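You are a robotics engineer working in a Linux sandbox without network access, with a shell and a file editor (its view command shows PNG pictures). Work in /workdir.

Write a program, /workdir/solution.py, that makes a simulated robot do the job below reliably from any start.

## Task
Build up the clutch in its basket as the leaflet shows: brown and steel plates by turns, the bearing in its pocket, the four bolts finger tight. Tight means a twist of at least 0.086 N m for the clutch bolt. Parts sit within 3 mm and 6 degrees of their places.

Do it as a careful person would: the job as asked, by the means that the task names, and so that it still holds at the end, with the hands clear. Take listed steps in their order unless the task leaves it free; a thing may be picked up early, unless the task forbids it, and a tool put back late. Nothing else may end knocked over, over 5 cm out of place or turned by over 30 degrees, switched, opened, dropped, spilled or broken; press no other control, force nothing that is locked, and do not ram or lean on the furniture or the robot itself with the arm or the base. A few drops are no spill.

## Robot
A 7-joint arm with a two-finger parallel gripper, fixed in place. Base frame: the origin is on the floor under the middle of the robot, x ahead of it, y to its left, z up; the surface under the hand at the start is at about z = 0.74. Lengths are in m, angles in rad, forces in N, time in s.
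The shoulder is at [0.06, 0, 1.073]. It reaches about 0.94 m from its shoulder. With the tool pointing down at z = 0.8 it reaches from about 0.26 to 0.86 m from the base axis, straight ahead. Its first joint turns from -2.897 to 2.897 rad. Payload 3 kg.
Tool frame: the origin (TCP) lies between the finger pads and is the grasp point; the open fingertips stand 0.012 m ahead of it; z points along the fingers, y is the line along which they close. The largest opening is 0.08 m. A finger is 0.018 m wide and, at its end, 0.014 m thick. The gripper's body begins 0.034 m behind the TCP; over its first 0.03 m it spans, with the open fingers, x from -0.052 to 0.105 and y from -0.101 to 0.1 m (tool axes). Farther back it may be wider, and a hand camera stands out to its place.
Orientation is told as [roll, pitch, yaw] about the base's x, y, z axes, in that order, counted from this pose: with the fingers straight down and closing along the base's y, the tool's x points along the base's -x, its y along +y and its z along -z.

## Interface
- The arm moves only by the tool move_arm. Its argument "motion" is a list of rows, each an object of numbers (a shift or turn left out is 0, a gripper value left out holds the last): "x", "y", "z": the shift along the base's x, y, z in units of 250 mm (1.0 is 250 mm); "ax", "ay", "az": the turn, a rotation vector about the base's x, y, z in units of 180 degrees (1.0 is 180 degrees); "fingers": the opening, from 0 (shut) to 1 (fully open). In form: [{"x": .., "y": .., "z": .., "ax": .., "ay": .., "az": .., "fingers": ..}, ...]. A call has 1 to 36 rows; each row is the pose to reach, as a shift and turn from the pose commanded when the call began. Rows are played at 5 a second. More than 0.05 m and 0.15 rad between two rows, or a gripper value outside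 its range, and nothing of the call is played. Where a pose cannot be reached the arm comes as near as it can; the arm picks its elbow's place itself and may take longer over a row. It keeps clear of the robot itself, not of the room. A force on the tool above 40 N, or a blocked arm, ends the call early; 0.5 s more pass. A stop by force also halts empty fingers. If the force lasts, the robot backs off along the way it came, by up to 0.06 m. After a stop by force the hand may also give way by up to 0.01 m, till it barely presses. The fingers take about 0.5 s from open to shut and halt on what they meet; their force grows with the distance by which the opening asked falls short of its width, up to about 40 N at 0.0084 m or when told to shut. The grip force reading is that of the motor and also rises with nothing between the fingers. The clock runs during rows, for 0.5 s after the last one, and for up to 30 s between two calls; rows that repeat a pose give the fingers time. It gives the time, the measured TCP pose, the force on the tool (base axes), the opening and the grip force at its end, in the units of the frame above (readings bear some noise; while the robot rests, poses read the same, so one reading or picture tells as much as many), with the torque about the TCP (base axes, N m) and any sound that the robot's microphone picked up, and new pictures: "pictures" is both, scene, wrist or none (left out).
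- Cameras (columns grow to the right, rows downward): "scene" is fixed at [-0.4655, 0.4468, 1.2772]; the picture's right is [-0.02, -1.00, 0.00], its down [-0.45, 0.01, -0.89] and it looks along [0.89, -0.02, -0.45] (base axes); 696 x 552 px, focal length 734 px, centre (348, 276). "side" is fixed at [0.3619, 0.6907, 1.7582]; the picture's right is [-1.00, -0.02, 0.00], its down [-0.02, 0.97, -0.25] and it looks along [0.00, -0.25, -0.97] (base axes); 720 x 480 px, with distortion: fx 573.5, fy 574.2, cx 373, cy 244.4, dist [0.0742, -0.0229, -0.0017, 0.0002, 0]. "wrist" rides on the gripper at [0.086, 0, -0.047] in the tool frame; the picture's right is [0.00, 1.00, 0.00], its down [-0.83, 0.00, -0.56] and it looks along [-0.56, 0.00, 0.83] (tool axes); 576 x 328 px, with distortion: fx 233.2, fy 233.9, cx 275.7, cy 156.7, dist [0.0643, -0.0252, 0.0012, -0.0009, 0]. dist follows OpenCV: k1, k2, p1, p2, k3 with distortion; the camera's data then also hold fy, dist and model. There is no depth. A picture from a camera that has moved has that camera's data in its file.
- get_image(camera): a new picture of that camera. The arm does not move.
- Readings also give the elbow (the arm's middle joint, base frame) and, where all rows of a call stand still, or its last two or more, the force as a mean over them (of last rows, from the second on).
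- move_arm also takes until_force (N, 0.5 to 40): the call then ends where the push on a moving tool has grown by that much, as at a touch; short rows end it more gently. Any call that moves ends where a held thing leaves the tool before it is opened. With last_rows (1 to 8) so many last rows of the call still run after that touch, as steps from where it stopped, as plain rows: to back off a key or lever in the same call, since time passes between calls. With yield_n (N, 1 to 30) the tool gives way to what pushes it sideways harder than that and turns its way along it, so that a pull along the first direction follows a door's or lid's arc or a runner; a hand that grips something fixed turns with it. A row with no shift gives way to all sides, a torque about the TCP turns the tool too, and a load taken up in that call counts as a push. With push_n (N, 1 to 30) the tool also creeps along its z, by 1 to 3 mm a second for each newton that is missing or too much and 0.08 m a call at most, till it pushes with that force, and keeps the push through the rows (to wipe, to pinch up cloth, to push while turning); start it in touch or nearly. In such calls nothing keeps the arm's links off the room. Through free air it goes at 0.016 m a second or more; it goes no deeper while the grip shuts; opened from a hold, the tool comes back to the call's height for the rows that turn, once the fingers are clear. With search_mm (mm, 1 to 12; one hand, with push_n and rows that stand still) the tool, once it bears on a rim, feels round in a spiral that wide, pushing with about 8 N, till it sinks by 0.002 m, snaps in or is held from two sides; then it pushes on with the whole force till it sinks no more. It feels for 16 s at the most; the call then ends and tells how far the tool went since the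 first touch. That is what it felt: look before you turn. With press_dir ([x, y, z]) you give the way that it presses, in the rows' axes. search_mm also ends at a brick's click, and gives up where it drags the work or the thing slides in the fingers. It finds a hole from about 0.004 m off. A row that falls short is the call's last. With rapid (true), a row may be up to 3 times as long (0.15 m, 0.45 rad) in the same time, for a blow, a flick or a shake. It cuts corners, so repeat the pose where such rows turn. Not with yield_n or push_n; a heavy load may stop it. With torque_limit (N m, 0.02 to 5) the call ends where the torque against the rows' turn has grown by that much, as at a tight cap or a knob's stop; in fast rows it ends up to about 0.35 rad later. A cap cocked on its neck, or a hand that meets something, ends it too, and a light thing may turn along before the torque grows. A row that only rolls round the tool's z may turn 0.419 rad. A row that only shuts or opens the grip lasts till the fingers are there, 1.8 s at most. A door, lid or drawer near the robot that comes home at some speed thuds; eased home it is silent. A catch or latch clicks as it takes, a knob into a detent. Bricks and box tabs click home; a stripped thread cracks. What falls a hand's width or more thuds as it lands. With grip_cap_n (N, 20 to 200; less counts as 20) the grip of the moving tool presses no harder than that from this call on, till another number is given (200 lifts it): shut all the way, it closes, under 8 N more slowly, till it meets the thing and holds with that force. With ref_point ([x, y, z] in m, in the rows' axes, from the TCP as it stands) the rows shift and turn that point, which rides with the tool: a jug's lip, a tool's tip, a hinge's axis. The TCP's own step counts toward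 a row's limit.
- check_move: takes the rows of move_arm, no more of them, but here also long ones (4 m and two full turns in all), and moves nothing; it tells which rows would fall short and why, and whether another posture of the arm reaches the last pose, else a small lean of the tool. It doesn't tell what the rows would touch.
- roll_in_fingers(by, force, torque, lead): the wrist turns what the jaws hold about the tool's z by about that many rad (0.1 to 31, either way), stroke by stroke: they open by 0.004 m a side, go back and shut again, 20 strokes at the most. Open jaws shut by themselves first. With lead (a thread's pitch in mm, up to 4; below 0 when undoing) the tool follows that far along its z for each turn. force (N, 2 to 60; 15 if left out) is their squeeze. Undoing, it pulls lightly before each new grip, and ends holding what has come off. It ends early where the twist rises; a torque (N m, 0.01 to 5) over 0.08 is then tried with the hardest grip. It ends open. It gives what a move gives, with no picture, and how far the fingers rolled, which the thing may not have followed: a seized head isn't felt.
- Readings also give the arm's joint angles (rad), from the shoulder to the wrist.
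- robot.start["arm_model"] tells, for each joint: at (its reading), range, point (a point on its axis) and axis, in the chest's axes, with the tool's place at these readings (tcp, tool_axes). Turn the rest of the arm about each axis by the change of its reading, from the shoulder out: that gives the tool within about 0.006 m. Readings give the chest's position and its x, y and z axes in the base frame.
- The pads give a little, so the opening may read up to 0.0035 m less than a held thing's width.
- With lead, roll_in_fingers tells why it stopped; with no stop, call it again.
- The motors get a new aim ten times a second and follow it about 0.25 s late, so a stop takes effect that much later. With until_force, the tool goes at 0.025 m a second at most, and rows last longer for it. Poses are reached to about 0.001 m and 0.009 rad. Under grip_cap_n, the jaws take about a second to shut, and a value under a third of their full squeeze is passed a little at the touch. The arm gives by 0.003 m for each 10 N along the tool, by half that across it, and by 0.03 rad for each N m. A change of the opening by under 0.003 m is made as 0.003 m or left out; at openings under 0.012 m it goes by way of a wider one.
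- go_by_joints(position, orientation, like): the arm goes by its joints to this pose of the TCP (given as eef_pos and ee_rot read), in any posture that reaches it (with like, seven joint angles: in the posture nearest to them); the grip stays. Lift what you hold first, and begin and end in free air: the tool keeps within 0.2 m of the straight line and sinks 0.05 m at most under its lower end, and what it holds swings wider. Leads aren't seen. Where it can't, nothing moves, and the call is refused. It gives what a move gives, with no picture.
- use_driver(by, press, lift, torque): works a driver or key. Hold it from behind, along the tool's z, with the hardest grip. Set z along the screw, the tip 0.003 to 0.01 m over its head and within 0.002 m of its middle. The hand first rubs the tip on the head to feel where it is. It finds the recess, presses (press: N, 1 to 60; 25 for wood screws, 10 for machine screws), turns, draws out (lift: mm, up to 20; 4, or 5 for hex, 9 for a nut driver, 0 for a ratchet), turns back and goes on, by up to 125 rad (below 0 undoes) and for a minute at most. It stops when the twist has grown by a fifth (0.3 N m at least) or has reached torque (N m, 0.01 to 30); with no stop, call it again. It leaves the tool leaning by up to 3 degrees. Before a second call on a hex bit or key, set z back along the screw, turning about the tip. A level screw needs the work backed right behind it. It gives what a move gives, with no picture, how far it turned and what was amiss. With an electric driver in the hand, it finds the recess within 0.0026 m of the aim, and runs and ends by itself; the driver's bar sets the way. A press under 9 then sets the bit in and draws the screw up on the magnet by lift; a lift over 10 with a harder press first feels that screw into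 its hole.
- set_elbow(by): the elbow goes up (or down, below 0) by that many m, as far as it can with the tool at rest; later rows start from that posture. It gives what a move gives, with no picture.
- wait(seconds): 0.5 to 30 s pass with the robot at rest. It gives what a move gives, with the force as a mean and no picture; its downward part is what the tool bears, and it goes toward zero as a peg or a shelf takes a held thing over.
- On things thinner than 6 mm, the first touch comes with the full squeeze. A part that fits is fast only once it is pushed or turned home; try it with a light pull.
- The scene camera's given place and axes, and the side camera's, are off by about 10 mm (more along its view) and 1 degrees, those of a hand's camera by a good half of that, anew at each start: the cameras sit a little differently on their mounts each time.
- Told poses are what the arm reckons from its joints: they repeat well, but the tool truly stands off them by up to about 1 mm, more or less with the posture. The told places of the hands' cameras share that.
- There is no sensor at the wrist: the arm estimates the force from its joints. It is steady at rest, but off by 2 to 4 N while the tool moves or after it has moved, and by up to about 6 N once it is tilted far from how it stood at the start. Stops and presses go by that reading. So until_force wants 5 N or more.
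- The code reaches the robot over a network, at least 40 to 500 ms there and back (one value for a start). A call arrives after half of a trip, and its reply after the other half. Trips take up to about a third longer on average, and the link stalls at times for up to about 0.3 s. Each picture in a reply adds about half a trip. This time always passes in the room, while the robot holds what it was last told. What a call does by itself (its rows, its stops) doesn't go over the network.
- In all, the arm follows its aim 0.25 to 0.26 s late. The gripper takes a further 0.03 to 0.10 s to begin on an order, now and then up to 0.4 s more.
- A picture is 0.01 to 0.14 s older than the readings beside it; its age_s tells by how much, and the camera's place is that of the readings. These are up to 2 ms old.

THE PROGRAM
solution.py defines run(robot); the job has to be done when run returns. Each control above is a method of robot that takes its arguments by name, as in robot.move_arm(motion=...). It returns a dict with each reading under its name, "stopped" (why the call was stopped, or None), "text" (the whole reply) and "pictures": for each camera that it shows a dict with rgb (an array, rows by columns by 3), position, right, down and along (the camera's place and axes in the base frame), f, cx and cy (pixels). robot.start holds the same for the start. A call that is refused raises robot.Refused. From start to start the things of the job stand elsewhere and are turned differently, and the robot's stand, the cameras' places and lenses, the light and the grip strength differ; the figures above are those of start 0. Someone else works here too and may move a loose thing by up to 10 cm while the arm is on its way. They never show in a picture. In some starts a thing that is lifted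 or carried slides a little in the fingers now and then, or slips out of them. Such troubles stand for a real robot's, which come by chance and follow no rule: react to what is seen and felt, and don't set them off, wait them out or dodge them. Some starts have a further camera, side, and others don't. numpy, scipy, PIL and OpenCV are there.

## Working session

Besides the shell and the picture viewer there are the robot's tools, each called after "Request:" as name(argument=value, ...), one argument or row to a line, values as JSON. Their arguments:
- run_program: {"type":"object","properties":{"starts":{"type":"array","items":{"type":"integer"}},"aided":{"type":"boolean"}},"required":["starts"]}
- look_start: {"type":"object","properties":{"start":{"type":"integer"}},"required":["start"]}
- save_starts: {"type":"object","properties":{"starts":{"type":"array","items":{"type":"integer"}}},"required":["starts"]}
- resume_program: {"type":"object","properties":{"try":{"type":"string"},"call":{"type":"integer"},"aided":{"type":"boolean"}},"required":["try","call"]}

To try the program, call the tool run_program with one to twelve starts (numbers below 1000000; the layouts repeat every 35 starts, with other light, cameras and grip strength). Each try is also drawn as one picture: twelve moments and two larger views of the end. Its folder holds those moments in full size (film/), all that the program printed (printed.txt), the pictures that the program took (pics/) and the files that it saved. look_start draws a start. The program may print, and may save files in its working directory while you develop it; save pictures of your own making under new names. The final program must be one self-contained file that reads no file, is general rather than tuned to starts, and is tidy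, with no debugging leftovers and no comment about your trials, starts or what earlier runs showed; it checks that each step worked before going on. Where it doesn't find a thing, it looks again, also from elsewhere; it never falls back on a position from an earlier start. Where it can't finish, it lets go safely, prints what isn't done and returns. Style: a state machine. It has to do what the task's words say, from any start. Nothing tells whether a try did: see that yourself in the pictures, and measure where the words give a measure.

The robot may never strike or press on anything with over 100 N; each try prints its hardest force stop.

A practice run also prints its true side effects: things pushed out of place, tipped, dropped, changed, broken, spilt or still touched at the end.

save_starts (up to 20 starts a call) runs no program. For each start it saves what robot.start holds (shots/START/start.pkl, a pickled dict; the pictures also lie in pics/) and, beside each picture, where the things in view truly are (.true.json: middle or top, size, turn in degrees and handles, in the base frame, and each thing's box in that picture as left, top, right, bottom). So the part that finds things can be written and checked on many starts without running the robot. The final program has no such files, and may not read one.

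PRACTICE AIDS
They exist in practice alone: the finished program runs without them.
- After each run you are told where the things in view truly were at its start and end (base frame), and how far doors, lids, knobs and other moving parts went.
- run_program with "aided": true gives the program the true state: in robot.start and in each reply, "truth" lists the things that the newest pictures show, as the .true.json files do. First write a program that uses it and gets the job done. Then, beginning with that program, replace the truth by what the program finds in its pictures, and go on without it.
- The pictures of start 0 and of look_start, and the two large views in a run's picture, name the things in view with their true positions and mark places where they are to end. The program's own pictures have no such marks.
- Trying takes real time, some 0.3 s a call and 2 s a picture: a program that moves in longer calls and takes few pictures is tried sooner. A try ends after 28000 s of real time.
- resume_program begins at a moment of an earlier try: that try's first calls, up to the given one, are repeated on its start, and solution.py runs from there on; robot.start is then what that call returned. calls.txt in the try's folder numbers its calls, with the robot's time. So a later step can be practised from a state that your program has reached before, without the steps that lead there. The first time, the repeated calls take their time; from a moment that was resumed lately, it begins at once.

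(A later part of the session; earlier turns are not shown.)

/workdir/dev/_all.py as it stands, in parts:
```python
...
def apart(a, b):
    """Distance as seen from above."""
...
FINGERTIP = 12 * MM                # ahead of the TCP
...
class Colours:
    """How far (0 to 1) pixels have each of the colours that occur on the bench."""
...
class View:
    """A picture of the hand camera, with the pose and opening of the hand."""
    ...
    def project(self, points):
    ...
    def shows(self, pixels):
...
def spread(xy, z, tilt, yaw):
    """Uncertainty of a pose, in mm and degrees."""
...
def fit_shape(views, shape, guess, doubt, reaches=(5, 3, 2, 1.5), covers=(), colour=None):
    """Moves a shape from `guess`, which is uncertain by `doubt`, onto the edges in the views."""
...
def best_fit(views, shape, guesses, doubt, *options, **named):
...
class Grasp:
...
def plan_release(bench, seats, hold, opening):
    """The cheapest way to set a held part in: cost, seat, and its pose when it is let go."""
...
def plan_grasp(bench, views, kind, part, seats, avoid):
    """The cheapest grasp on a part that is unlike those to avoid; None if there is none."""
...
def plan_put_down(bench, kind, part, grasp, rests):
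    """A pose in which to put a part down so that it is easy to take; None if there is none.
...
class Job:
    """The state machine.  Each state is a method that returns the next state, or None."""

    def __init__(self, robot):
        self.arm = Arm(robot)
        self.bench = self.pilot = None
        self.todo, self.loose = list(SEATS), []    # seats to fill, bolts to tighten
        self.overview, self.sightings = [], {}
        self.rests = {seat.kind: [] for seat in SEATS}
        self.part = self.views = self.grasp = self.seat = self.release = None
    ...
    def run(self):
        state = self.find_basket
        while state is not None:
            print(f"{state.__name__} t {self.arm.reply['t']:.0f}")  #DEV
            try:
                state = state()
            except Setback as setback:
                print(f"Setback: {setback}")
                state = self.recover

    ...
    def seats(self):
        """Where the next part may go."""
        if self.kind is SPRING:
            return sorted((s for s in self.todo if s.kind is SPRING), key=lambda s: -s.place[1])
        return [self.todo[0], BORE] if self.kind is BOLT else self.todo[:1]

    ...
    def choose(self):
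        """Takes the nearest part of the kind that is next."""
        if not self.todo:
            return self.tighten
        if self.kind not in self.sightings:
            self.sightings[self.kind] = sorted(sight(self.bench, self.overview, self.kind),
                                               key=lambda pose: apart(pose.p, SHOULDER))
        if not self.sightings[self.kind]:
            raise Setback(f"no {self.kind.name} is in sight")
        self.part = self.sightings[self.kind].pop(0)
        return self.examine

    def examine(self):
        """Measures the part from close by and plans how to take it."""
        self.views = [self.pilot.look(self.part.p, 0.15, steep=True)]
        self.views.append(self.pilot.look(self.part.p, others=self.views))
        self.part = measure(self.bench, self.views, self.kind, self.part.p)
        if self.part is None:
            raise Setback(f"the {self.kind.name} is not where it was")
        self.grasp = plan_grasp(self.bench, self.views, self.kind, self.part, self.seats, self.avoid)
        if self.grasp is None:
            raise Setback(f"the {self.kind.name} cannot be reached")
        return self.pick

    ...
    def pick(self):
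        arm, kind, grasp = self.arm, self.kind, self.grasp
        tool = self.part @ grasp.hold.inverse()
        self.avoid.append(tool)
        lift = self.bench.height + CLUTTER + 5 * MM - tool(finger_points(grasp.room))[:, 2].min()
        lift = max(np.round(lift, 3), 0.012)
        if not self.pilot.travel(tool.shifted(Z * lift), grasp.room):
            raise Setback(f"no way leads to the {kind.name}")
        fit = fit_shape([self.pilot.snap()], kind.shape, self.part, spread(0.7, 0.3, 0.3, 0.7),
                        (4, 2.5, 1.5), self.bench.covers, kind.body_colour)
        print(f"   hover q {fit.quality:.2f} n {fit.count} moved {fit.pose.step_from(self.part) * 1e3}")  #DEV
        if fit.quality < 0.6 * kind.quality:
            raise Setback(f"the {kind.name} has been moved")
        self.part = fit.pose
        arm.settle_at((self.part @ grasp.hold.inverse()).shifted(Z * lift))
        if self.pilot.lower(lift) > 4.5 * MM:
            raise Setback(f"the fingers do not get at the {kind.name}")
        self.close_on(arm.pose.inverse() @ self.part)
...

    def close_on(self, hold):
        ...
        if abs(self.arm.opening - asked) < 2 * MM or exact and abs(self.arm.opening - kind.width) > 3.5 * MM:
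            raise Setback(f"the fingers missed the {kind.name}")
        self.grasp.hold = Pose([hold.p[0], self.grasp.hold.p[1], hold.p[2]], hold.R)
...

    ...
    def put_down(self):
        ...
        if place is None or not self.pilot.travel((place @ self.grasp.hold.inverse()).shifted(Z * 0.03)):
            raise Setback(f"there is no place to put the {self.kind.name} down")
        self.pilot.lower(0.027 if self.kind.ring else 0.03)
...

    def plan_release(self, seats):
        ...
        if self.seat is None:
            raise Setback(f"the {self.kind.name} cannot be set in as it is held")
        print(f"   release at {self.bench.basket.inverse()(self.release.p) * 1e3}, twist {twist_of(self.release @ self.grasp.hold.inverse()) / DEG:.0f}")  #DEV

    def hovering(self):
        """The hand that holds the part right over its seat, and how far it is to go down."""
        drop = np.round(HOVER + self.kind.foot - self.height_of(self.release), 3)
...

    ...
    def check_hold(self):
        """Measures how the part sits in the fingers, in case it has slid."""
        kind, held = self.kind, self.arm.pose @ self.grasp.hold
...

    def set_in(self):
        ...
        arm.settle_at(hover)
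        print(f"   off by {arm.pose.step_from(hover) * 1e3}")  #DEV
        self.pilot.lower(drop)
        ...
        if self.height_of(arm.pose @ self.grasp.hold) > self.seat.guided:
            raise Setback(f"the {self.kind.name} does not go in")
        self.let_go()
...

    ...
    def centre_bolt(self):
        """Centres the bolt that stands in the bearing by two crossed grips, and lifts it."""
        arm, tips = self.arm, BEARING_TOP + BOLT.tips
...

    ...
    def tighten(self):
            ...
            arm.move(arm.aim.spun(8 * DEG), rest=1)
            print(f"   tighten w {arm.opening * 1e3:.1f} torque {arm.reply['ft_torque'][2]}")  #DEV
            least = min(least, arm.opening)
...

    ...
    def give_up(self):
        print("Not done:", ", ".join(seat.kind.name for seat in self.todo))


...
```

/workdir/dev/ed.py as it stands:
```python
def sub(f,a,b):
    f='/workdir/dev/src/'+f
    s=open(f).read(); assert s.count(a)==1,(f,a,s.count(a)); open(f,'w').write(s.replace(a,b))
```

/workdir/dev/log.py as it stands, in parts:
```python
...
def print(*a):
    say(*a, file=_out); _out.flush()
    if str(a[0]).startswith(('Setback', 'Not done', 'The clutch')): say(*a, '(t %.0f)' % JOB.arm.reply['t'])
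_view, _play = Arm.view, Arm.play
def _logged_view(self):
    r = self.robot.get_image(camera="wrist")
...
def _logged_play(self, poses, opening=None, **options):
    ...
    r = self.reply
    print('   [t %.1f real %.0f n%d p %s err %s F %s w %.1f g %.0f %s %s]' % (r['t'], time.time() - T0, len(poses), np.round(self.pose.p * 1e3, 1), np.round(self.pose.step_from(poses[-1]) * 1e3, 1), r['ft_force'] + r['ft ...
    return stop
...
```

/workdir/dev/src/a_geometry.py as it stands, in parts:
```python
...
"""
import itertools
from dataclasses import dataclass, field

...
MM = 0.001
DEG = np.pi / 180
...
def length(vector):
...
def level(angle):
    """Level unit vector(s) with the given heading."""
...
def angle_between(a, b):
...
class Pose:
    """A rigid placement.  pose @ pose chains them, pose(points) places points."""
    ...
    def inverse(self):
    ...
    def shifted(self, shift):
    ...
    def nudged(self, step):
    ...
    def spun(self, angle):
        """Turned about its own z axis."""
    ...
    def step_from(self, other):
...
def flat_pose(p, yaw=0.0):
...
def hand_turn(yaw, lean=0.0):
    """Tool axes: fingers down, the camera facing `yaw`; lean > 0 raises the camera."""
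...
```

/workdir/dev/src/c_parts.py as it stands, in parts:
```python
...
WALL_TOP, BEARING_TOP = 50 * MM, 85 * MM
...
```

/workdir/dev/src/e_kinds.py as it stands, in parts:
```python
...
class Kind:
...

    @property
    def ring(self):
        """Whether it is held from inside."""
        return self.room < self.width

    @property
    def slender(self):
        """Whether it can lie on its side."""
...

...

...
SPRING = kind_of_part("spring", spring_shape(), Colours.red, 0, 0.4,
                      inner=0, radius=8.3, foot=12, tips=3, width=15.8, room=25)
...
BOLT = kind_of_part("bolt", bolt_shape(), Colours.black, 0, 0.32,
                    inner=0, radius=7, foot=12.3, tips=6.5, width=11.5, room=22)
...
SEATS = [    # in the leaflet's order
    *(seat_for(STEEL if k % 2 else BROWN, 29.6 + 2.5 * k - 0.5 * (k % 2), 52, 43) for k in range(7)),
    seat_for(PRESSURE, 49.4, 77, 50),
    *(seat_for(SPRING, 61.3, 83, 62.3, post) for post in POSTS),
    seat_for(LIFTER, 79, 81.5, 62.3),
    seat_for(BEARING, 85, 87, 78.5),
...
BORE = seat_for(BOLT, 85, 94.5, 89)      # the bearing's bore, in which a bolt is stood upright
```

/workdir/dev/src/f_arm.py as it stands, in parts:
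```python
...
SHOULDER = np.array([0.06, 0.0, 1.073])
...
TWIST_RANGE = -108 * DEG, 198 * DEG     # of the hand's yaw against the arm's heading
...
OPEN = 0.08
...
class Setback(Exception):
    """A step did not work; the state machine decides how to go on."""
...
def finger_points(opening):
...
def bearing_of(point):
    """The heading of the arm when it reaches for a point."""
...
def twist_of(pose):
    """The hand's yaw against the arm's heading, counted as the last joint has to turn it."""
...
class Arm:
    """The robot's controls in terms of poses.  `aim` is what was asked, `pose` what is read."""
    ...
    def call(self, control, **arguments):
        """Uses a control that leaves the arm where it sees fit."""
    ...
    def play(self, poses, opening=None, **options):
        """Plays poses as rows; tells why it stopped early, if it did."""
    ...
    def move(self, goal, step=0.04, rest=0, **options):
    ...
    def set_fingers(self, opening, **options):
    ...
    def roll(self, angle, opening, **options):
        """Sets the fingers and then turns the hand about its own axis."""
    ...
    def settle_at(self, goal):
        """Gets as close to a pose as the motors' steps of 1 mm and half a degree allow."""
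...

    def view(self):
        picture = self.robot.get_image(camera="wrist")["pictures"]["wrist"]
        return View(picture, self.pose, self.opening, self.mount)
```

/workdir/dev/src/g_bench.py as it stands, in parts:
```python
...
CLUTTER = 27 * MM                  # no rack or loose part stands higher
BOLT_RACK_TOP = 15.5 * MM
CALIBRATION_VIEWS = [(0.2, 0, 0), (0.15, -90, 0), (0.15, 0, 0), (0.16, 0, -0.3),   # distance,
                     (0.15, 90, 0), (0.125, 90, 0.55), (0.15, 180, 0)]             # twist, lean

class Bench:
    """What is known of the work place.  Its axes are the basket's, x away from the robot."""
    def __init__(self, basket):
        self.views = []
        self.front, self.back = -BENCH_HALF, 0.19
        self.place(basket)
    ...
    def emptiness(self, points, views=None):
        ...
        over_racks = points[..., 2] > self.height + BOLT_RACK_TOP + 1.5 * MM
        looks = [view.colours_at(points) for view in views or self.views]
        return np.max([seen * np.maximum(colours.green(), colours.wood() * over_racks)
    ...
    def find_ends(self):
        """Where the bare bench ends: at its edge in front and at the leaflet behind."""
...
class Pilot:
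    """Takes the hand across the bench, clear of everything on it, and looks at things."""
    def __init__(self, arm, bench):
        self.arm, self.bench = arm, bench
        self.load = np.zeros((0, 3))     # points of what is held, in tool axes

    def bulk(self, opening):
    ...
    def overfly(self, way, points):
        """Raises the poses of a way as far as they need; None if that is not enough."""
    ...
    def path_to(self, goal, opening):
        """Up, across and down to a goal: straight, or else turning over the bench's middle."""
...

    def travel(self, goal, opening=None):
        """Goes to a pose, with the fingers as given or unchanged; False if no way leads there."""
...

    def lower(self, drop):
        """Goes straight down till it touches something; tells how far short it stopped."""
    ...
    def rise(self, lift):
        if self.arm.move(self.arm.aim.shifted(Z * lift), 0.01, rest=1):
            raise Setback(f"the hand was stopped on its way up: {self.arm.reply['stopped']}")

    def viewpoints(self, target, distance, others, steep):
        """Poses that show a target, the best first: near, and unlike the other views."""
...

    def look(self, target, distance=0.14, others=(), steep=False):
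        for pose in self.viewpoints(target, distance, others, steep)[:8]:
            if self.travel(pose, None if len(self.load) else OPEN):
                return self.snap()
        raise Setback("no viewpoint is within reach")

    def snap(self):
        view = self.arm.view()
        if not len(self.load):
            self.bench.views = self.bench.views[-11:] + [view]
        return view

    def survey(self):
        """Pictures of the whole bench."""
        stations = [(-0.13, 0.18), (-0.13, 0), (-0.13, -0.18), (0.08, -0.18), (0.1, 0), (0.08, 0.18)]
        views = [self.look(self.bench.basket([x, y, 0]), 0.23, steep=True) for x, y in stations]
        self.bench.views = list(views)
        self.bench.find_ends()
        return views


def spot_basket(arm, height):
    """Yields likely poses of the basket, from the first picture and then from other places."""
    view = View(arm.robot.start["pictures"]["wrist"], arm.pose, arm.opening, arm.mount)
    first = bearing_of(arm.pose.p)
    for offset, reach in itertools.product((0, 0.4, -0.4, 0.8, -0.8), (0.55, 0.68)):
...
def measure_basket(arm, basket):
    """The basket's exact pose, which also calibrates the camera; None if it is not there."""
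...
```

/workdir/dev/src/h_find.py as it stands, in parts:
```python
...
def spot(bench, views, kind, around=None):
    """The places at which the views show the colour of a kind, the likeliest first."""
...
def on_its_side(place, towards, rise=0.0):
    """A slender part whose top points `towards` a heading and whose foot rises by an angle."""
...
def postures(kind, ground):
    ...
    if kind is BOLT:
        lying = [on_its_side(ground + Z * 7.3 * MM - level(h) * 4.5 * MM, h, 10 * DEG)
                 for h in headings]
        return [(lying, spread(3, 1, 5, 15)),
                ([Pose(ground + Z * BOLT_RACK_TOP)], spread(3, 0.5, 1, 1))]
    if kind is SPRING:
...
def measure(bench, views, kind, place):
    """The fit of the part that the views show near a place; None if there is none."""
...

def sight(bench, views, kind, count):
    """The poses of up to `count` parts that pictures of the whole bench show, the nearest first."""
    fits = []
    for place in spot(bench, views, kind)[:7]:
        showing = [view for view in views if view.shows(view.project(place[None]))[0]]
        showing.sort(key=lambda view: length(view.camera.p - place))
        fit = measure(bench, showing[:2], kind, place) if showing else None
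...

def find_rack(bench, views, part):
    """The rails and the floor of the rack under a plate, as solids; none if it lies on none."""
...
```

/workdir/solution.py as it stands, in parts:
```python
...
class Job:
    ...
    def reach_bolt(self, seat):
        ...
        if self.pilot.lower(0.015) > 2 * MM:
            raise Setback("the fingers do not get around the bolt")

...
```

```bash
cd /workdir/dev; cat > src/j_job.py <<'E'


# ----------------------------------------------------------------- the job

BENCH_HEIGHT = 0.74
HOVER = 92 * MM            # a part waits with its foot this high over the basket
SCREWING_TIPS = 86 * MM    # fingertips that turn a bolt just clear the bearing
BOLT_FREE = 19 * MM        # an opening that turns freely around a bolt's head
PITCH, THREAD = 1 * MM, 6 * MM
STROKE = np.pi
MAX_SETBACKS = 9           # for one part


class Job:
    """The state machine.  Each state is a method that returns the next state, or None."""

    def __init__(self, robot):
        self.arm = Arm(robot)
        self.bench = self.pilot = None
        self.todo, self.loose = list(SEATS), []    # seats to fill, bolts to tighten
        self.sightings = {}                        # of parts on the bench, by kind
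        self.rests = []                            # where plates lay within easy reach
        self.part = self.views = self.grasp = self.seat = self.release = None
        self.proud = 0.0                           # how far a bolt has yet to go in
        self.setbacks, self.avoid = 0, []

    def run(self):
        state = self.find_basket
        while state is not None:
            print(f"{state.__name__} t {self.arm.reply['t']:.0f}")  #DEV
            try:
                state = state()
            except (Setback, self.arm.robot.Refused) as setback:
                print(f"Setback: {setback}")
                self.setbacks += 1
                state = self.recover if self.setbacks <= MAX_SETBACKS else self.give_up

    @property
    def kind(self):
        return self.todo[0].kind if self.todo else BOLT

    @property
    def seats(self):
        """Where the next part may go."""
        if self.kind is SPRING:
            return sorted((s for s in self.todo if s.kind is SPRING), key=lambda s: -s.place[1])
        return [self.todo[0], BORE] if self.kind is BOLT else self.todo[:1]

    @property
    def holding(self):
        return len(self.pilot.load) > 0 and abs(self.arm.opening - self.kind.shut) > 2 * MM

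    @property
    def held(self):
        return self.arm.pose @ self.grasp.hold

    def height_of(self, pose):
        return pose.p[2] - self.bench.height

    # ---- finding

    def find_basket(self):
        for guess in spot_basket(self.arm, BENCH_HEIGHT):
            basket = measure_basket(self.arm, guess)
            if basket is not None:
                self.bench = Bench(basket)
                self.pilot = Pilot(self.arm, self.bench)
                return self.survey
        return self.give_up

    def survey(self):
        self.pilot.survey(closely=self.setbacks > 1)
        self.sightings = {}
        return self.choose

    def choose(self):
        """Takes the nearest part of the kind that is next."""
        if not self.todo:
            return self.tighten
        if self.kind not in self.sightings:
            count = sum(seat.kind is self.kind for seat in self.todo)
            self.sightings[self.kind] = sight(self.bench, self.kind, count)
        if not self.sightings[self.kind]:
            raise Setback(f"no {self.kind.name} is in sight")
        self.part, self.seat = self.sightings[self.kind].pop(0), None
        return self.examine

    def examine(self):
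        """Measures the part from close by and plans how to take it."""
        kind = self.kind
        self.views = [self.pilot.look(self.part.p, 0.15, steep=True)]
        self.views.append(self.pilot.look(self.part.p, others=self.views))
        fit = measure(self.bench, self.views, kind, self.part.p)
        if fit is None:
            raise Setback(f"the {kind.name} is not where it was")
        self.part = fit.pose
        self.grasp = plan_grasp(self.bench, self.views, kind, self.part, self.seats, self.avoid)
        if self.grasp is not None:
            return self.pick
        if self.sightings[kind]:
            return self.choose
        raise Setback(f"the {kind.name} cannot be reached")

    # ---- handling

    def pick(self):
        arm, kind, grasp = self.arm, self.kind, self.grasp
        tool = self.part @ grasp.hold.inverse()
        self.avoid.append(tool)
        lift = self.bench.height + CLUTTER + 5 * MM - tool(finger_points(grasp.room))[:, 2].min()
        lift = max(np.round(lift, 3), 0.012)
        self.pilot.travel(tool.shifted(Z * lift), grasp.room)
        fit = fit_shape([self.pilot.snap()], kind.shape, self.part, spread(0.7, 0.3, 0.3, 0.7),
                        (4, 2.5, 1.5), self.bench.covers, kind.body_colour)
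        print(f"   hover q {fit.quality:.2f} n {fit.count} moved {fit.pose.step_from(self.part) * 1e3}")  #DEV
        if fit.quality < 0.25 * kind.quality:
            raise Setback(f"the {kind.name} is not under the hand")
        if fit.quality > 0.6 * kind.quality:
            self.part = fit.pose
        arm.settle_at((self.part @ grasp.hold.inverse()).shifted(Z * lift))
        if self.pilot.lower(lift) > 4.5 * MM:
            raise Setback(f"the fingers do not get at the {kind.name}")
        self.close_on(self.part)
        if not grasp.final:
            return self.put_down
        if kind.ring:
            self.rests.append(self.part)
        return self.carry

    def close_on(self, part):
        """Grips a part, which the fingers centre between them, and lifts it."""
        arm, kind, grasp = self.arm, self.kind, self.grasp
        hold = arm.pose.inverse() @ part
        arm.set_fingers(kind.shut)
        if abs(arm.opening - kind.shut) < 2 * MM:
            raise Setback(f"the fingers missed the {kind.name}")
        if grasp.final and abs(arm.opening - kind.width) > 4 * MM:
            raise Setback(f"the fingers did not get a proper hold of the {kind.name}")
        self.note_hold(Pose([hold.p[0], grasp.hold.p[1], hold.p[2]], hold.R))
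        self.pilot.rise(0.025)
        self.require_hold()

    def note_hold(self, hold):
        self.grasp.hold = hold
        self.pilot.load = hold(np.r_[self.kind.shape.points[::5], [-Z * self.kind.foot]])

    def require_hold(self):
        if not self.holding:
            raise Setback(f"the {self.kind.name} has slipped out of the fingers")

    def let_go(self):
        kind, opening = self.kind, self.arm.opening
        if self.arm.reply["grasp_force"]:
            self.arm.set_fingers(kind.room - 2 * MM if kind.ring else max(opening + 7 * MM, 0.02))
        self.pilot.load = NO_POINTS
        self.pilot.withdraw()

    def put_down(self):
        """Moves the part to where it can be taken anew, in the way that it has to go in."""
        rests = self.rests if self.kind.ring else []
        place = plan_put_down(self.bench, self.kind, self.part, self.grasp, rests)
        if place is None:
            raise Setback(f"there is no place to put the {self.kind.name} down")
        self.pilot.travel((place @ self.grasp.hold.inverse()).shifted(Z * 0.03))
        self.pilot.lower(0.028 if self.kind.ring else 0.03)
        self.let_go()
        self.part, self.seat = place, None
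        return self.examine

    def hovering(self):
        """The hand that holds the part right over its seat, and how far it is to go down."""
        drop = np.round(HOVER + self.kind.foot - self.height_of(self.release), 3)
        return self.release.shifted(Z * drop) @ self.grasp.hold.inverse(), drop

    def carry(self, seats=None):
        opening = self.arm.opening + (0 if self.kind.ring else 7 * MM)
        _, self.seat, self.release = plan_release(self.bench, seats or self.seats,
                                                  self.grasp.hold, opening)
        if self.seat is None:
            raise Setback(f"the {self.kind.name} cannot be set in as it is held")
        print(f"   release at {self.bench.basket.inverse()(self.release.p) * 1e3}, twist {twist_of(self.release @ self.grasp.hold.inverse()) / DEG:.0f} lean {angle_between((self.release @ self.grasp.hold.inverse()).axis, -Z) / DEG:.0f} w {self.arm.opening * 1e3:.1f}")  #DEV
        self.pilot.travel(self.hovering()[0])
        return self.check_hold

    def carry_to_bore(self):
        return self.carry([BORE])

    def check_hold(self):
        """Measures how the part sits in the fingers, in case it has slid."""
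        self.require_hold()
        kind, before = self.kind, self.grasp.hold
        fit = measure_hold(self.arm.view(in_hand=True), kind, before)
        slide = length(fit.pose(-Z * kind.foot) - before(-Z * kind.foot))
        print(f"   in hand q {fit.quality:.2f} n {fit.count} moved {fit.pose.step_from(before) * 1e3} slide {slide * 1e3:.1f}")  #DEV
        if fit.quality > 0.6 * kind.quality and (kind is not BOLT or slide > 1.2 * MM):
            self.note_hold(fit.pose)
            if slide > 3 * MM or angle_between(before.axis, fit.pose.axis) > 5 * DEG:
                self.setbacks += 1
                print(f"The {kind.name} has slid in the fingers.")
                return self.carry if self.setbacks <= MAX_SETBACKS else self.give_up
        return self.set_in

    def set_in(self):
        """Lowers the part till the basket guides it, feeling for the way if it catches."""
        arm = self.arm
        hover, drop = self.hovering()
        arm.move(hover, rest=3)
        arm.settle_at(hover)
        print(f"   off by {arm.pose.step_from(hover) * 1e3}")  #DEV
        self.pilot.lower(drop)
        print(f"   part at {self.bench.basket.inverse()(self.held.p) * 1e3}")  #DEV
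        if self.holding and self.height_of(self.held) > self.seat.guided:
            arm.feel_for_hole()
            print(f"   searched, part at {self.bench.basket.inverse()(self.held.p) * 1e3}")  #DEV
        if self.holding and self.height_of(self.held) > self.seat.guided:
            raise Setback(f"the {self.kind.name} does not go in")
        self.let_go()
        if self.seat is BORE:
            return self.centre_bolt
        self.proud = THREAD
        return self.run_down if self.kind is BOLT else self.verify

    def verify(self):
        """Looks whether the part sits in its place, from another side if it does not seem so."""
        kind, seated, views = self.kind, self.bench.basket @ flat_pose(self.seat.place), []
        for _ in range(3):
            views.append(self.pilot.look(seated.p, 0.13, others=views))
            self.proud = height_over_seat(self.bench, views, self.seat)
            if self.proud is not None and abs(self.proud) < (4 if kind is SPRING else 1.6) * MM:
                if kind is BOLT:
                    self.loose.append(self.seat)
                self.todo.remove(self.seat)
                self.setbacks, self.avoid = 0, []
                return self.choose
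        if kind is BOLT and self.proud is not None and self.setbacks < MAX_SETBACKS:
            self.setbacks += 2
            return self.run_down
        self.seat = None
        raise Setback(f"the {kind.name} does not sit in its place")

    # ---- bolts

    def reach_bolt(self, place, tips, twist, opening):
        """Brings the open fingers down around a bolt's head, with their tips to a height."""
        point = self.bench.basket([*place[:2], tips + FINGERTIP])
        hand = Pose(point, hand_turn(bearing_of(point) + twist))
        self.pilot.travel(hand.shifted(Z * 0.014), opening)
        self.arm.settle_at(hand.shifted(Z * 0.014))
        if self.pilot.lower(0.014) > 2.5 * MM:
            raise Setback("the fingers do not get around the bolt")
        self.arm.settle_at(hand)

    def centre_bolt(self):
        """Centres the bolt that stands in the bearing by two crossed grips, and lifts it."""
        arm = self.arm
        self.reach_bolt(BORE.place, BEARING_TOP + BOLT.tips, -45 * DEG, BOLT.room)
        arm.set_fingers(0)
        centre = [*arm.pose.p[:2], self.bench.height + BEARING_TOP]
        arm.roll(-90 * DEG, BOLT.room)
        self.part = flat_pose(centre, arm.pose.yaw)
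        self.grasp = Grasp(Pose(), BOLT.room, 0, True)
        self.close_on(self.part)
        return self.carry

    def run_down(self):
        """Screws the bolt in, stroke by stroke, to just short of its seat."""
        arm = self.arm
        self.reach_bolt(self.seat.place, SCREWING_TIPS, np.mean(TWIST_RANGE) + STROKE / 2, BOLT_FREE)
        for _ in range(round(self.proud / PITCH * 2 * np.pi / STROKE) - 1):
            stopped = arm.roll(STROKE, 0)
            print(f"   stroke w {arm.opening * 1e3:.1f} F {arm.force} off {self.bench.basket.inverse()(arm.pose.p) * 1e3} q {arm.reply['joint angles']}")  #DEV
            if stopped or arm.opening < BOLT.width / 2 or arm.roll(-STROKE, BOLT_FREE):
                break
        self.let_go()
        return self.verify

    def tighten(self):
        """Turns the next bolt on till it stands fast and its head prises the hardest grip open."""
        if not self.loose:
            return self.finish
        arm, step = self.arm, 10 * DEG
        tips = SCREWING_TIPS - 0.5 * MM * min(self.setbacks, 2)
        self.reach_bolt(self.loose[0].place, tips, np.mean(TWIST_RANGE) + STROKE / 2, BOLT_FREE)
        for _ in range(4):
            arm.set_fingers(0)
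            least = arm.opening
            for _ in range(round(STROKE / step)):
                if arm.move(arm.aim.spun(step)) or arm.opening < BOLT.width / 2:
                    raise Setback("the fingers lost the bolt's head")
                print(f"   tighten w {arm.opening * 1e3:.1f} torque {arm.reply['ft_torque'][2]}")  #DEV
                least = min(least, arm.opening)
                if arm.opening > least + PRISED:
                    self.let_go()
                    self.loose.pop(0)
                    self.setbacks = 0
                    return self.tighten
            arm.roll(-STROKE, BOLT_FREE)
        raise Setback("the bolt does not get tight")

    # ---- ends

    def recover(self):
        """Frees the hand after a setback, and goes on from what it then finds."""
        if self.pilot is None:
            return self.find_basket
        self.arm.call("wait", seconds=1)
        if self.holding:
            self.pilot.withdraw()
            upright_bolt = self.kind is BOLT and self.part.tilt < 45 * DEG
            return self.carry_to_bore if upright_bolt and self.seat is not BORE else self.put_down
        self.let_go()
        if not self.todo:
            return self.tighten
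        return self.survey if self.seat in (None, BORE) else self.verify

    def finish(self):
        with contextlib.suppress(Setback):
            self.pilot.rise(0.1)
        print("The clutch is built up and its bolts are tight.")

    def give_up(self):
        if self.pilot is not None:
            with contextlib.suppress(Setback, self.arm.robot.Refused):
                if self.holding:
                    self.pilot.lower(self.height_of(self.held))
                self.let_go()
        missing = [f"{seat.kind.name} not fitted" for seat in self.todo]
        print("Not done:", "; ".join(missing + ["bolt not tightened"] * len(self.loose)))


def run(robot):
    Job(robot).run()
E
python3 - <<'E'
from ed import sub
sub('j_job.py','STROKE = np.pi\n','STROKE = np.pi\nPRISED = 1 * MM            # by this much a head that stands fast opens the jaws, past its flats\n')
sub('a_geometry.py','import itertools\n','import contextlib\nimport itertools\n')
sub('e_kinds.py','''    @property
    def slender(self):''','''    @property
    def shut(self):
        """The opening to ask for in order to hold it."""
        return self.width + 8 * MM if self.ring else 0

    @property
    def slender(self):''')
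sub('f_arm.py','''    def view(self):
        picture = self.robot.get_image(camera="wrist")["pictures"]["wrist"]
        return View(picture, self.pose, self.opening, self.mount)''','''    def feel_for_hole(self):
        """Presses down lightly and feels round till what is held sinks in."""
        self.play([self.aim] * 3, push_n=8, search_mm=3, press_dir=[0, 0, -1])
        self.aim = self.pose

    def view(self, in_hand=False):
        """A picture of the hand camera, in the room's axes or in the tool's."""
        picture = self.robot.get_image(camera="wrist")["pictures"]["wrist"]
        return View(picture, Pose() if in_hand else self.pose, self.opening, self.mount)''')
sub('g_bench.py','''        self.views = []
        self.front''','''        self.overview, self.views = [], []     # pictures of all of it, and the latest ones
        self.front''')
sub('g_bench.py','for view in views or self.views]','for view in views or self.overview + self.views]')
sub('g_bench.py','self.load = np.zeros((0, 3))     # points','self.load = NO_POINTS     # points')
sub('g_bench.py','BOLT_RACK_TOP = 15.5 * MM\n','BOLT_RACK_TOP = 15.5 * MM\nNO_POINTS = np.zeros((0, 3))\n')
s=open('src/g_bench.py').read()
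a=s.index('    def travel(self'); b=s.index('    def lower(self')
s=s[:a]+'''    def follow(self, path, opening):
        if self.arm.play(path + path[-1:] * 3, opening):
            raise Setback(f"the arm was stopped on its way: {self.arm.reply['stopped']}")
        self.arm.aim = self.arm.pose

    def travel(self, goal, opening=None):
        """Goes to a pose, with the fingers as given or unchanged."""
        path = self.path_to(goal, opening or 0)
        if path is None:
            raise Setback("no clear way leads to where the hand has to go")
        self.follow(path, opening)

'''+s[b:]
a=s.index('    def look(self'); b=s.index('def spot_basket')
s=s[:a]+'''    def look(self, target, distance=0.14, others=(), steep=False):
        for pose in self.viewpoints(target, distance, others, steep)[:12]:
            path = self.path_to(pose, OPEN)
            if path is not None:
                self.follow(path, OPEN)
                return self.snap()
        raise Setback("no viewpoint is within reach")

    def snap(self):
        view = self.arm.view()
        self.bench.views = self.bench.views[-7:] + [view]
        return view

    def survey(self, closely):
        """Takes pictures of the whole bench, from other sides than the last time."""
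        rows, distance = ((-0.16, -0.03, 0.1), 0.18) if closely else ((-0.13, 0.09), 0.23)
        across = np.linspace(1, -1, 4) * 0.22 if closely else np.linspace(1, -1, 3) * 0.18
        stations = [(x, y * (-1) ** k, 0) for k, x in enumerate(rows) for y in across]
        self.bench.overview = [self.look(point, distance, self.bench.overview, steep=True)
                               for point in self.bench.basket(stations)]
        self.bench.views = []
        self.bench.find_ends()


'''+s[b:]
s=s.replace('''    def viewpoints(self''','''    def withdraw(self):
        """Goes straight up till the hand is free to open and to move off."""
        free = self.overfly([self.arm.pose], self.bulk(OPEN))
        self.rise(max(free[0].p[2] - self.arm.pose.p[2], 0.015) if free else 0.1)

    def viewpoints(self''')
s=s.replace('''        if self.arm.move(self.arm.aim.shifted(Z * lift), 0.01, rest=1):
            raise Setback(f"the hand was stopped on its way up: {self.arm.reply['stopped']}")
''','''        if self.arm.move(self.arm.aim.shifted(Z * lift), 0.01, rest=1):
            raise Setback(f"the hand was stopped on its way up: {self.arm.reply['stopped']}")
''')
open('src/g_bench.py','w').write(s)
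sub('h_find.py','''def sight(bench, views, kind, count):
    """The poses of up to `count` parts that pictures of the whole bench show, the nearest first."""
    fits = []
    for place in spot(bench, views, kind)[:7]:
        showing = [view for view in views if view.shows(view.project(place[None]))[0]]
''','''def sight(bench, kind, count):
    """The poses of up to `count` parts that the overview shows, the nearest first."""
    fits = []
    for place in spot(bench, bench.overview, kind)[:7]:
        showing = [view for view in bench.overview if view.shows(view.project(place[None]))[0]]
''')
sub('h_find.py','''        lying = [on_its_side(ground + Z * 7.3 * MM - level(h) * 4.5 * MM, h, 10 * DEG)
                 for h in headings]
        return [(lying, spread(3, 1, 5, 15)),
                ([Pose(ground + Z * BOLT_RACK_TOP)], spread(3, 0.5, 1, 1))]''','''        lying = [on_its_side(ground + Z * 7.4 * MM - level(h) * 4.5 * MM, h, 11 * DEG)
                 for h in headings]
        return [(lying, spread(3, 0.1, 0.3, 15)),
                ([Pose(ground + Z * BOLT_RACK_TOP)], spread(3, 0.5, 1, 1)),
                ([pose.shifted(Z * 4 * MM) for pose in lying], spread(3, 3, 10, 15))]''')
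sub('h_find.py','''def find_rack(''','''def measure_hold(view, kind, hold):
    """The fit of a held part in tool axes; it may have slid or turned between the pads."""
    doubt = np.array([1.5 * MM, 0.7 * MM, 1.5 * MM, 1 * DEG, 2.5 * DEG, 1.5 * DEG])
    slid = [hold.nudged(np.array([x * MM, 0, z * MM, 0, pitch * DEG, 0]))
            for x, z, pitch in itertools.product((-5, 0, 5), (-2, 2, 6), (-10, 0, 10))]
    same, other = (best_fit([view], kind.shape, guesses, doubt, colour=kind.body_colour)
                   for guesses in ([hold], slid))
    print(f"   hold same {same.quality:.2f} n {same.count} other {other.quality:.2f} n {other.count} {other.pose.step_from(hold) * 1e3}")  #DEV
    return other if other.quality > same.quality + 0.12 else same


def height_over_seat(bench, views, seat):
    """How far above its seat the views show a part; None if they do not show it there."""
    kind, seated = seat.kind, bench.basket @ flat_pose(seat.place)
    guesses = [seated.shifted(Z * z * MM) for z in np.arange(-5, 16)]
    fit = best_fit(views, kind.shape, guesses, spread(0.5, 0.5, 0.3, 0.5), (2, 1.5),
                   bench.covers[3:] if kind.ring else (), Colours.red if kind is SPRING else None)
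    print(f"   seated q {fit.quality:.2f} n {fit.count} off {fit.pose.step_from(seated) * 1e3}")  #DEV
    return fit.pose.p[2] - seated.p[2] if fit.quality > 0.7 * kind.quality else None


def find_rack(''')
s=open('log.py').read()
s=s.replace("def _logged_view(self):","def _logged_view(self, in_hand=False):").replace("return View(picture, self.pose,","return View(picture, Pose() if in_hand else self.pose,").replace("'The clutch')","'The ')")
open('log.py','w').write(s)
E
cat t14.py t7.py S.py
```

```text
from t7 import *
import time,re,_all,sys
out=[]
_all.print=lambda a:out.append(a) if 'grasp' in a else None
for s in map(int,sys.argv[1:]) if sys.argv[1:] else RUNS:
    bench=bench_of(s); print(s)
    for k in (BROWN,STEEL,PRESSURE,SPRING,LIFTER,BEARING,BOLT):
      P=sorted(sight(bench,bench.views,k),key=lambda p:apart(p.p,SHOULDER)); rests=[]
      seats=[x for x in SEATS if x.kind is k]; seats=seats if k is SPRING else [seats[0],BORE] if k is BOLT else seats[:1]
      for p in P:
        V=sorted([v for v in bench.views if v.shows(v.project(p.p[None]))[0]],key=lambda v:length(v.camera.p-p.p))[:3]
        t0=time.time(); g=plan_grasp(bench,V,k,p,seats,[]); dt=time.time()-t0
        x=''
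        if g and not g.final:
            q=plan_put_down(bench,k,p,g,rests); x='-> '+(str((bench.basket.inverse()(q.p)[:2]*1e3).round()) if q else 'NONE')
        elif g and p.tilt<1: rests.append(p)
        if not g or not g.final or float(out[-1].split()[2])>1.5 or dt>2:
          print('  ',k.name[:6],(bench.basket.inverse()(p.p)[:2]*1e3).round(),'t%.0f'%(p.tilt/DEG),out[-1][14:].replace('obstruction','ob') if g else 'NONE',x,'%.1fs'%dt)
from t3 import *
RUNS={12:'018_start12',15:'018_start15',1:'019_start1',3:'019_start3',4:'019_start4',9:'019_start9',18:'019_start18',24:'019_start24',27:'019_start27',33:'019_start33'}
def bench_of(s):
    V,b=load(RUNS[s]); bench=Bench(b); bench.views=V[-6:]; bench.find_ends(); return bench
if __name__=='__main__':
  ims=[]
  for s in RUNS:
    bench=bench_of(s)
    plan=Plan(bench.basket.shifted(Z*.011),.27,.3,1.5*MM)
    acc=0;W=0
    for v in bench.views:
        px=v.project(plan.points); seen=v.shows(px)
        w=seen*(unit(v.camera.p-plan.points)[...,2].clip(0)**24)+1e-20
        acc=acc+v.sample(v.smooth,px)*w[...,None]*(95/np.exp(v.reference[1]));W=W+w
    im=np.clip(acc/W[...,None],0,255).astype(np.uint8)[::-1,::-1].copy()
    cv2.putText(im,str(s),(3,18),0,.6,(255,255,0),2); ims.append(im)
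  save('a',grid(ims,4))
from common import *
import build
open('/workdir/dev/_all.py','w').write(build.source())
from _all import *
np.set_printoptions(suppress=True,linewidth=170,precision=2)
NOM=Pose([.086,0,-.0479],np.array([[0,1,0],[-.827,0,-.5622],[-.5622,0,.827]]).T)
def mkview(p,mount): return View(p,Pose(p['p'],p['R']),p['w'],mount)
def draw(view,items,k=3,size=None,gain=1.0,centre=None):
    im=np.clip(up(view.rgb,k)*gain,0,255).astype(np.uint8); allp=[]
    for n,(shape,pose) in enumerate(items):
        _,px,nr,b=seen_outline(view,shape,pose); allp.append(px)
        for q,m in zip(px,nr):
            c=(q+.5)*k-.5; t=np.array([m[1],-m[0]])*1.5
            cv2.line(im,tuple(((c-t)*16).astype(int)),tuple(((c+t)*16).astype(int)),[(255,255,0),(0,255,255),(255,0,255)][n%3],1,cv2.LINE_AA,4)
    if size:
        a=allp[0] if len(allp[0]) else view.project(items[0][1].p)[None]; c=((a.min(0)+a.max(0))/2 if centre is None else view.project(centre))*k
        im=cv2.getRectSubPix(im,(size,size),(float(round(c[0]))+.5,float(round(c[1]))+.5))
    return im
```

```bash
cd /workdir/dev; grep -o "w [0-9.]* g [-0-9]*" ../runs/020_start3/log.txt | sort | uniq -c | sort -k3 -n | awk '$5!=0' | head -30 | paste - - - - -; sed -i 's/bench.views=V\[-6:\]/bench.overview=V[-6:]/; s/for v in bench.views/for v in bench.overview/' t7.py; python3 - <<'E'
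s=open('t14.py').read()
s=s.replace("P=sorted(sight(bench,bench.views,k),key=lambda p:apart(p.p,SHOULDER)); rests=[]","P=sight(bench,k,sum(x.kind is k for x in SEATS))").replace("in bench.views if","in bench.overview if").replace("print(s)\n","print(s); rests=[]\n").replace("p,g,rests)","p,g,rests if k.ring else [])").replace("g and p.tilt<1","g and k.ring")
open('t14.py','w').write(s)
E
(python3 t14.py 12 1 9 18 33 > /tmp/a.txt &  python3 t14.py 27 24 15 4 3 > /tmp/b.txt; wait); cat /tmp/a.txt /tmp/b.txt | sed 's/  */ /g; s/final //; s/room.*ob/ob/'
```

```text
     21 w 15.8 g 42	      6 w 16.2 g 42	      1 w 23.4 g 41	      5 w 23.4 g 42	
12
 brown [-162. 12.] t0 1.65 own 0.00 True twist 86 lean 0 r 533 yaw 86 ob 0.91 tips 7.3 0.7s
 brown [120. 222.] t0 6.72 own 1.37 False twist 31 lean 20 r 842 yaw 45 ob 1.08 tips 9.9 -> [-143. 220.] 0.3s
 steel [ 170. -165.] t7 8.76 own 5.00 False twist 195 lean 35 r 873 yaw -175 ob 0.00 tips 2.0 -> [-143. 220.] 0.3s
 pressu [156. -36.] t0 2.79 own 1.55 True twist 185 lean 30 r 853 yaw -179 ob 8.64 tips 10.8 0.4s
 bolt [-239. 105.] t0 5.03 own 0.00 True twist 79 lean 0 r 466 yaw 90 ob 4.94 tips 22.0 0.8s
 bolt [-111. -124.] t110 3.12 own 0.00 False twist 111 lean 0 r 602 yaw 98 ob 0.00 tips 1.5 -> [-144. -116.] 0.5s
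 bolt [ 5. -146.] t101 4.08 own 0.98 False twist 103 lean 0 r 719 yaw 90 ob 0.00 tips 1.5 -> [-144. -116.] 0.5s
 bolt [ 66. -82.] t101 4.07 own 0.98 False twist 94 lean 0 r 767 yaw 86 ob 0.00 tips 1.5 -> [-144. -116.] 0.4s
1
 brown [120. 222.] t0 8.01 own 1.57 False twist 159 lean 45 r 869 yaw 180 ob 3.24 tips 7.9 -> [-146. 222.] 0.3s
 steel [ 99. -231.] t0 4.45 own 1.20 False twist 119 lean 20 r 808 yaw 109 ob 0.00 tips 6.4 -> [-146. 222.] 0.4s
 pressu [166. 34.] t0 2.70 own 1.05 True twist 182 lean 30 r 869 yaw -170 ob 7.97 tips 10.4 0.2s
 spring [ 187. -101.] t0 4.11 own 2.23 True twist 166 lean 38 r 878 yaw 165 ob 1.11 tips 14.8 0.1s
 bolt [-29. -75.] t106 5.84 own 2.70 False twist 83 lean 10 r 666 yaw 84 ob 0.07 tips 1.5 -> [-72. 148.] 1.1s
 bolt [ 55. -89.] t101 3.57 own 0.50 False twist 87 lean 0 r 750 yaw 86 ob 0.00 tips 1.5 -> [-72. 148.] 0.4s
 bolt [141. -49.] t101 4.31 own 1.15 False twist 137 lean 30 r 839 yaw 140 ob 0.00 tips 1.5 -> [-72. 148.] 0.2s
9
 brown [-149. 8.] t0 3.45 own 0.35 False twist -14 lean 10 r 470 yaw 4 ob 0.00 tips 7.2 -> NONE 0.4s
 brown [-11. 154.] t6 3.31 own 2.70 True twist 18 lean 6 r 652 yaw 44 ob 0.00 tips 1.8 0.5s
 brown [184. 202.] t7 4.51 own 1.33 False twist 151 lean 32 r 849 yaw 174 ob 0.00 tips 2.8 -> [-146. 222.] 0.3s
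 steel [-145. -198.] t0 3.42 own 0.35 False twist 2 lean 10 r 456 yaw -5 ob 0.00 tips 6.2 -> [-146. 222.] 0.4s
 lifter [-176. 111.] t18 3.77 own 0.70 True twist -25 lean 3 r 484 yaw 6 ob 2.89 tips 9.6 0.1s
 bolt [ -6. -147.] t104 4.78 own 1.69 False twist 96 lean 10 r 588 yaw 95 ob 0.00 tips 1.5 -> [-152. -108.] 0.8s
 bolt [ 89. -101.] t101 4.80 own 1.73 False twist 90 lean 0 r 685 yaw 94 ob 0.00 tips 1.5 -> [-116. -152.] 0.7s
18
 brown [-167. -30.] t9 3.42 own 0.35 False twist 83 lean 18 r 431 yaw 91 ob 0.00 tips 1.1 -> [-24. 120.] 0.4s
 steel [-155. -221.] t0 3.44 own 0.35 False twist 96 lean 10 r 460 yaw 79 ob 0.00 tips 6.8 -> [-145. 221.] 0.4s
 bolt [-66. -28.] t110 NONE 1.3s
 bolt [ -17. -151.] t101 3.95 own 0.90 False twist 72 lean 0 r 580 yaw 65 ob 0.00 tips 1.5 -> [-32. 132.] 0.4s
 bolt [ 51. -75.] t101 4.77 own 1.69 False twist 93 lean 10 r 644 yaw 94 ob 0.00 tips 1.5 -> [-32. 132.] 0.6s
 bolt [117. -69.] t101 3.69 own 0.00 False twist 171 lean 0 r 707 yaw 173 ob 0.47 tips 1.5 -> [-32. 132.] 0.4s
33
 brown [-148. -1.] t1 3.47 own 0.35 False twist -26 lean 10 r 440 yaw -1 ob 0.00 tips 7.7 -> [-128. -136.] 0.4s
 brown [-146. 209.] t0 2.24 own 0.00 True twist 44 lean 0 r 561 yaw 89 ob 1.44 tips 6.4 0.5s
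 brown [140. 218.] t1 3.37 own 0.35 False twist 54 lean 11 r 794 yaw 84 ob 0.00 tips 6.7 -> [-22. 220.] 0.3s
 steel [-156. -229.] t0 3.78 own 0.70 False twist 92 lean 20 r 392 yaw 85 ob 0.00 tips 8.0 -> [-22. 220.] 0.4s
 steel [ 145. -228.] t11 4.21 own 0.67 True twist 45 lean 11 r 694 yaw 41 ob 0.83 tips 1.8 0.6s
 bolt [ -98. -103.] t102 1.58 own 0.21 True twist 182 lean 12 r 464 yaw -167 ob 0.32 tips 1.0 0.4s
 bolt [ 71. -146.] t105 3.88 own 0.21 True twist 127 lean 12 r 624 yaw 130 ob 2.74 tips 0.9 0.5s
27
 brown [164. 196.] t7 6.53 own 2.83 False twist 162 lean 33 r 869 yaw -177 ob 0.00 tips 1.5 -> [-145. 221.] 0.3s
 steel [-161. -202.] t8 4.08 own 1.02 False twist 13 lean 3 r 489 yaw 5 ob 0.00 tips 4.8 -> [-145. 221.] 0.4s
 steel [ 151. -230.] t9 5.80 own 1.72 False twist 137 lean 24 r 803 yaw 132 ob 0.36 tips 2.8 -> [-145. 221.] 0.4s
 spring [177. 84.] t0 1.54 own 1.33 True twist 135 lean 38 r 850 yaw 150 ob 0.00 tips 15.0 0.2s
 bolt [-73. -24.] t101 NONE 1.5s
 bolt [-13. -77.] t104 6.47 own 2.03 False twist 83 lean 10 r 634 yaw 88 ob 1.37 tips 1.5 -> [-152. -112.] 1.4s
 bolt [108. -70.] t101 3.09 own 0.00 False twist 97 lean 0 r 756 yaw 102 ob 0.00 tips 1.5 -> [-152. -112.] 0.4s
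 bolt [ 175. -128.] t101 1.53 own 0.21 True twist 43 lean 12 r 813 yaw 43 ob 0.00 tips 1.0 0.3s
24
 brown [120. 222.] t0 4.20 own 1.20 False twist 49 lean 20 r 808 yaw 67 ob 0.00 tips 8.4 -> [-146. 222.] 0.4s
 steel [-141. -265.] t11 4.66 own 1.55 False twist 108 lean 20 r 554 yaw 83 ob 0.00 tips 4.6 -> [-146. 222.] 1.0s
 spring [ 193. -115.] t0 1.99 own 0.70 True twist 21 lean 20 r 842 yaw 15 ob 0.74 tips 14.9 0.1s
 lifter [-113. 117.] t14 2.99 own 0.00 True twist -5 lean 14 r 556 yaw 11 ob 2.83 tips 6.4 0.1s
 bolt [-25. -66.] t111 6.26 own 2.69 False twist 90 lean 20 r 622 yaw 86 ob 0.49 tips 1.5 -> [-152. -96.] 1.3s
 bolt [ 43. -72.] t101 4.50 own 1.16 False twist 92 lean 10 r 689 yaw 89 ob 0.26 tips 1.5 -> [-152. -96.] 0.6s
 bolt [120. -94.] t101 4.03 own 0.98 False twist 72 lean 20 r 770 yaw 68 ob 0.00 tips 1.5 -> [-152. -96.] 0.3s
15
 brown [120. 221.] t1 4.20 own 1.20 False twist 46 lean 21 r 824 yaw 67 ob 0.00 tips 6.9 -> [-163. 222.] 0.3s
 steel [ 143. -221.] t10 6.85 own 1.37 False twist -33 lean 18 r 802 yaw -42 ob 0.40 tips 2.5 -> [ -25. -222.] 0.4s
 lifter [-126. 122.] t13 1.68 own 0.35 True twist -27 lean 22 r 562 yaw -7 ob 1.14 tips 1.3 0.1s
 bolt [ -89. -144.] t101 3.05 own 0.00 False twist 19 lean 0 r 555 yaw 12 ob 0.00 tips 1.5 -> [-52. 140.] 0.4s
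 bolt [ 18. -139.] t101 4.92 own 1.56 False twist 93 lean 10 r 667 yaw 88 ob 0.28 tips 1.5 -> [-52. 140.] 0.8s
 bolt [ 48. -75.] t101 4.77 own 1.69 False twist 92 lean 10 r 696 yaw 93 ob 0.00 tips 1.5 -> [-52. 140.] 0.6s
4
 brown [-144. -14.] t0 3.45 own 0.35 False twist -12 lean 10 r 421 yaw 5 ob 0.00 tips 7.1 -> [-72. 132.] 0.4s
 steel [-155. -220.] t0 3.79 own 0.70 False twist 100 lean 20 r 399 yaw 88 ob 0.00 tips 6.4 -> [ -7. 217.] 0.4s
 steel [ 132. -194.] t7 3.35 own 2.70 True twist 10 lean 7 r 681 yaw 5 ob 0.09 tips 4.7 0.8s
 spring [-224. 75.] t0 6.01 own 0.35 True twist -48 lean 10 r 385 yaw -15 ob 5.49 tips 15.0 0.8s
 lifter [-164. 114.] t0 2.40 own 0.35 True twist -40 lean 10 r 457 yaw -6 ob 1.85 tips 11.4 0.1s
 bolt [ -57. -148.] t101 3.03 own 0.00 False twist 63 lean 0 r 486 yaw 61 ob 0.00 tips 1.5 -> [-76. 128.] 0.5s
 bolt [-47. -77.] t108 4.52 own 1.47 False twist 69 lean 10 r 500 yaw 75 ob 0.00 tips 1.5 -> NONE 0.5s
 bolt [ 8. -145.] t120 3.76 own 0.67 False twist 92 lean 10 r 552 yaw 92 ob 0.00 tips 1.5 -> [-76. 128.] 0.4s
 bolt [ 66. -37.] t110 4.62 own 1.40 False twist 166 lean 10 r 631 yaw 174 ob 0.01 tips 1.5 -> [-76. 128.] 0.6s
3
 brown [-144. -6.] t1 3.46 own 0.35 False twist -17 lean 10 r 376 yaw 3 ob 0.00 tips 7.8 -> NONE 0.4s
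 steel [-140. -224.] t0 3.79 own 0.70 False twist 100 lean 20 r 366 yaw 86 ob 0.00 tips 6.4 -> [120. 221.] 0.4s
 steel [ 135. -230.] t11 1.98 own 0.67 True twist 87 lean 11 r 639 yaw 78 ob 0.67 tips 1.6 0.7s
 bolt [-55. -73.] t106 4.37 own 1.29 False twist 88 lean 10 r 446 yaw 96 ob 0.00 tips 1.5 -> [-112. -148.] 0.5s
 bolt [ -7. -93.] t101 4.83 own 1.69 False twist 90 lean 10 r 491 yaw 95 ob 0.06 tips 1.5 -> [-112. -148.] 0.8s
 bolt [ 35. -139.] t101 5.28 own 2.21 False twist 84 lean 0 r 530 yaw 82 ob 0.00 tips 1.5 -> [ 12. 128.] 0.8s
 bolt [ 62. -83.] t101 3.12 own 0.00 False twist 112 lean 0 r 558 yaw 118 ob 0.00 tips 1.5 -> [ 12. 128.] 0.4s
```

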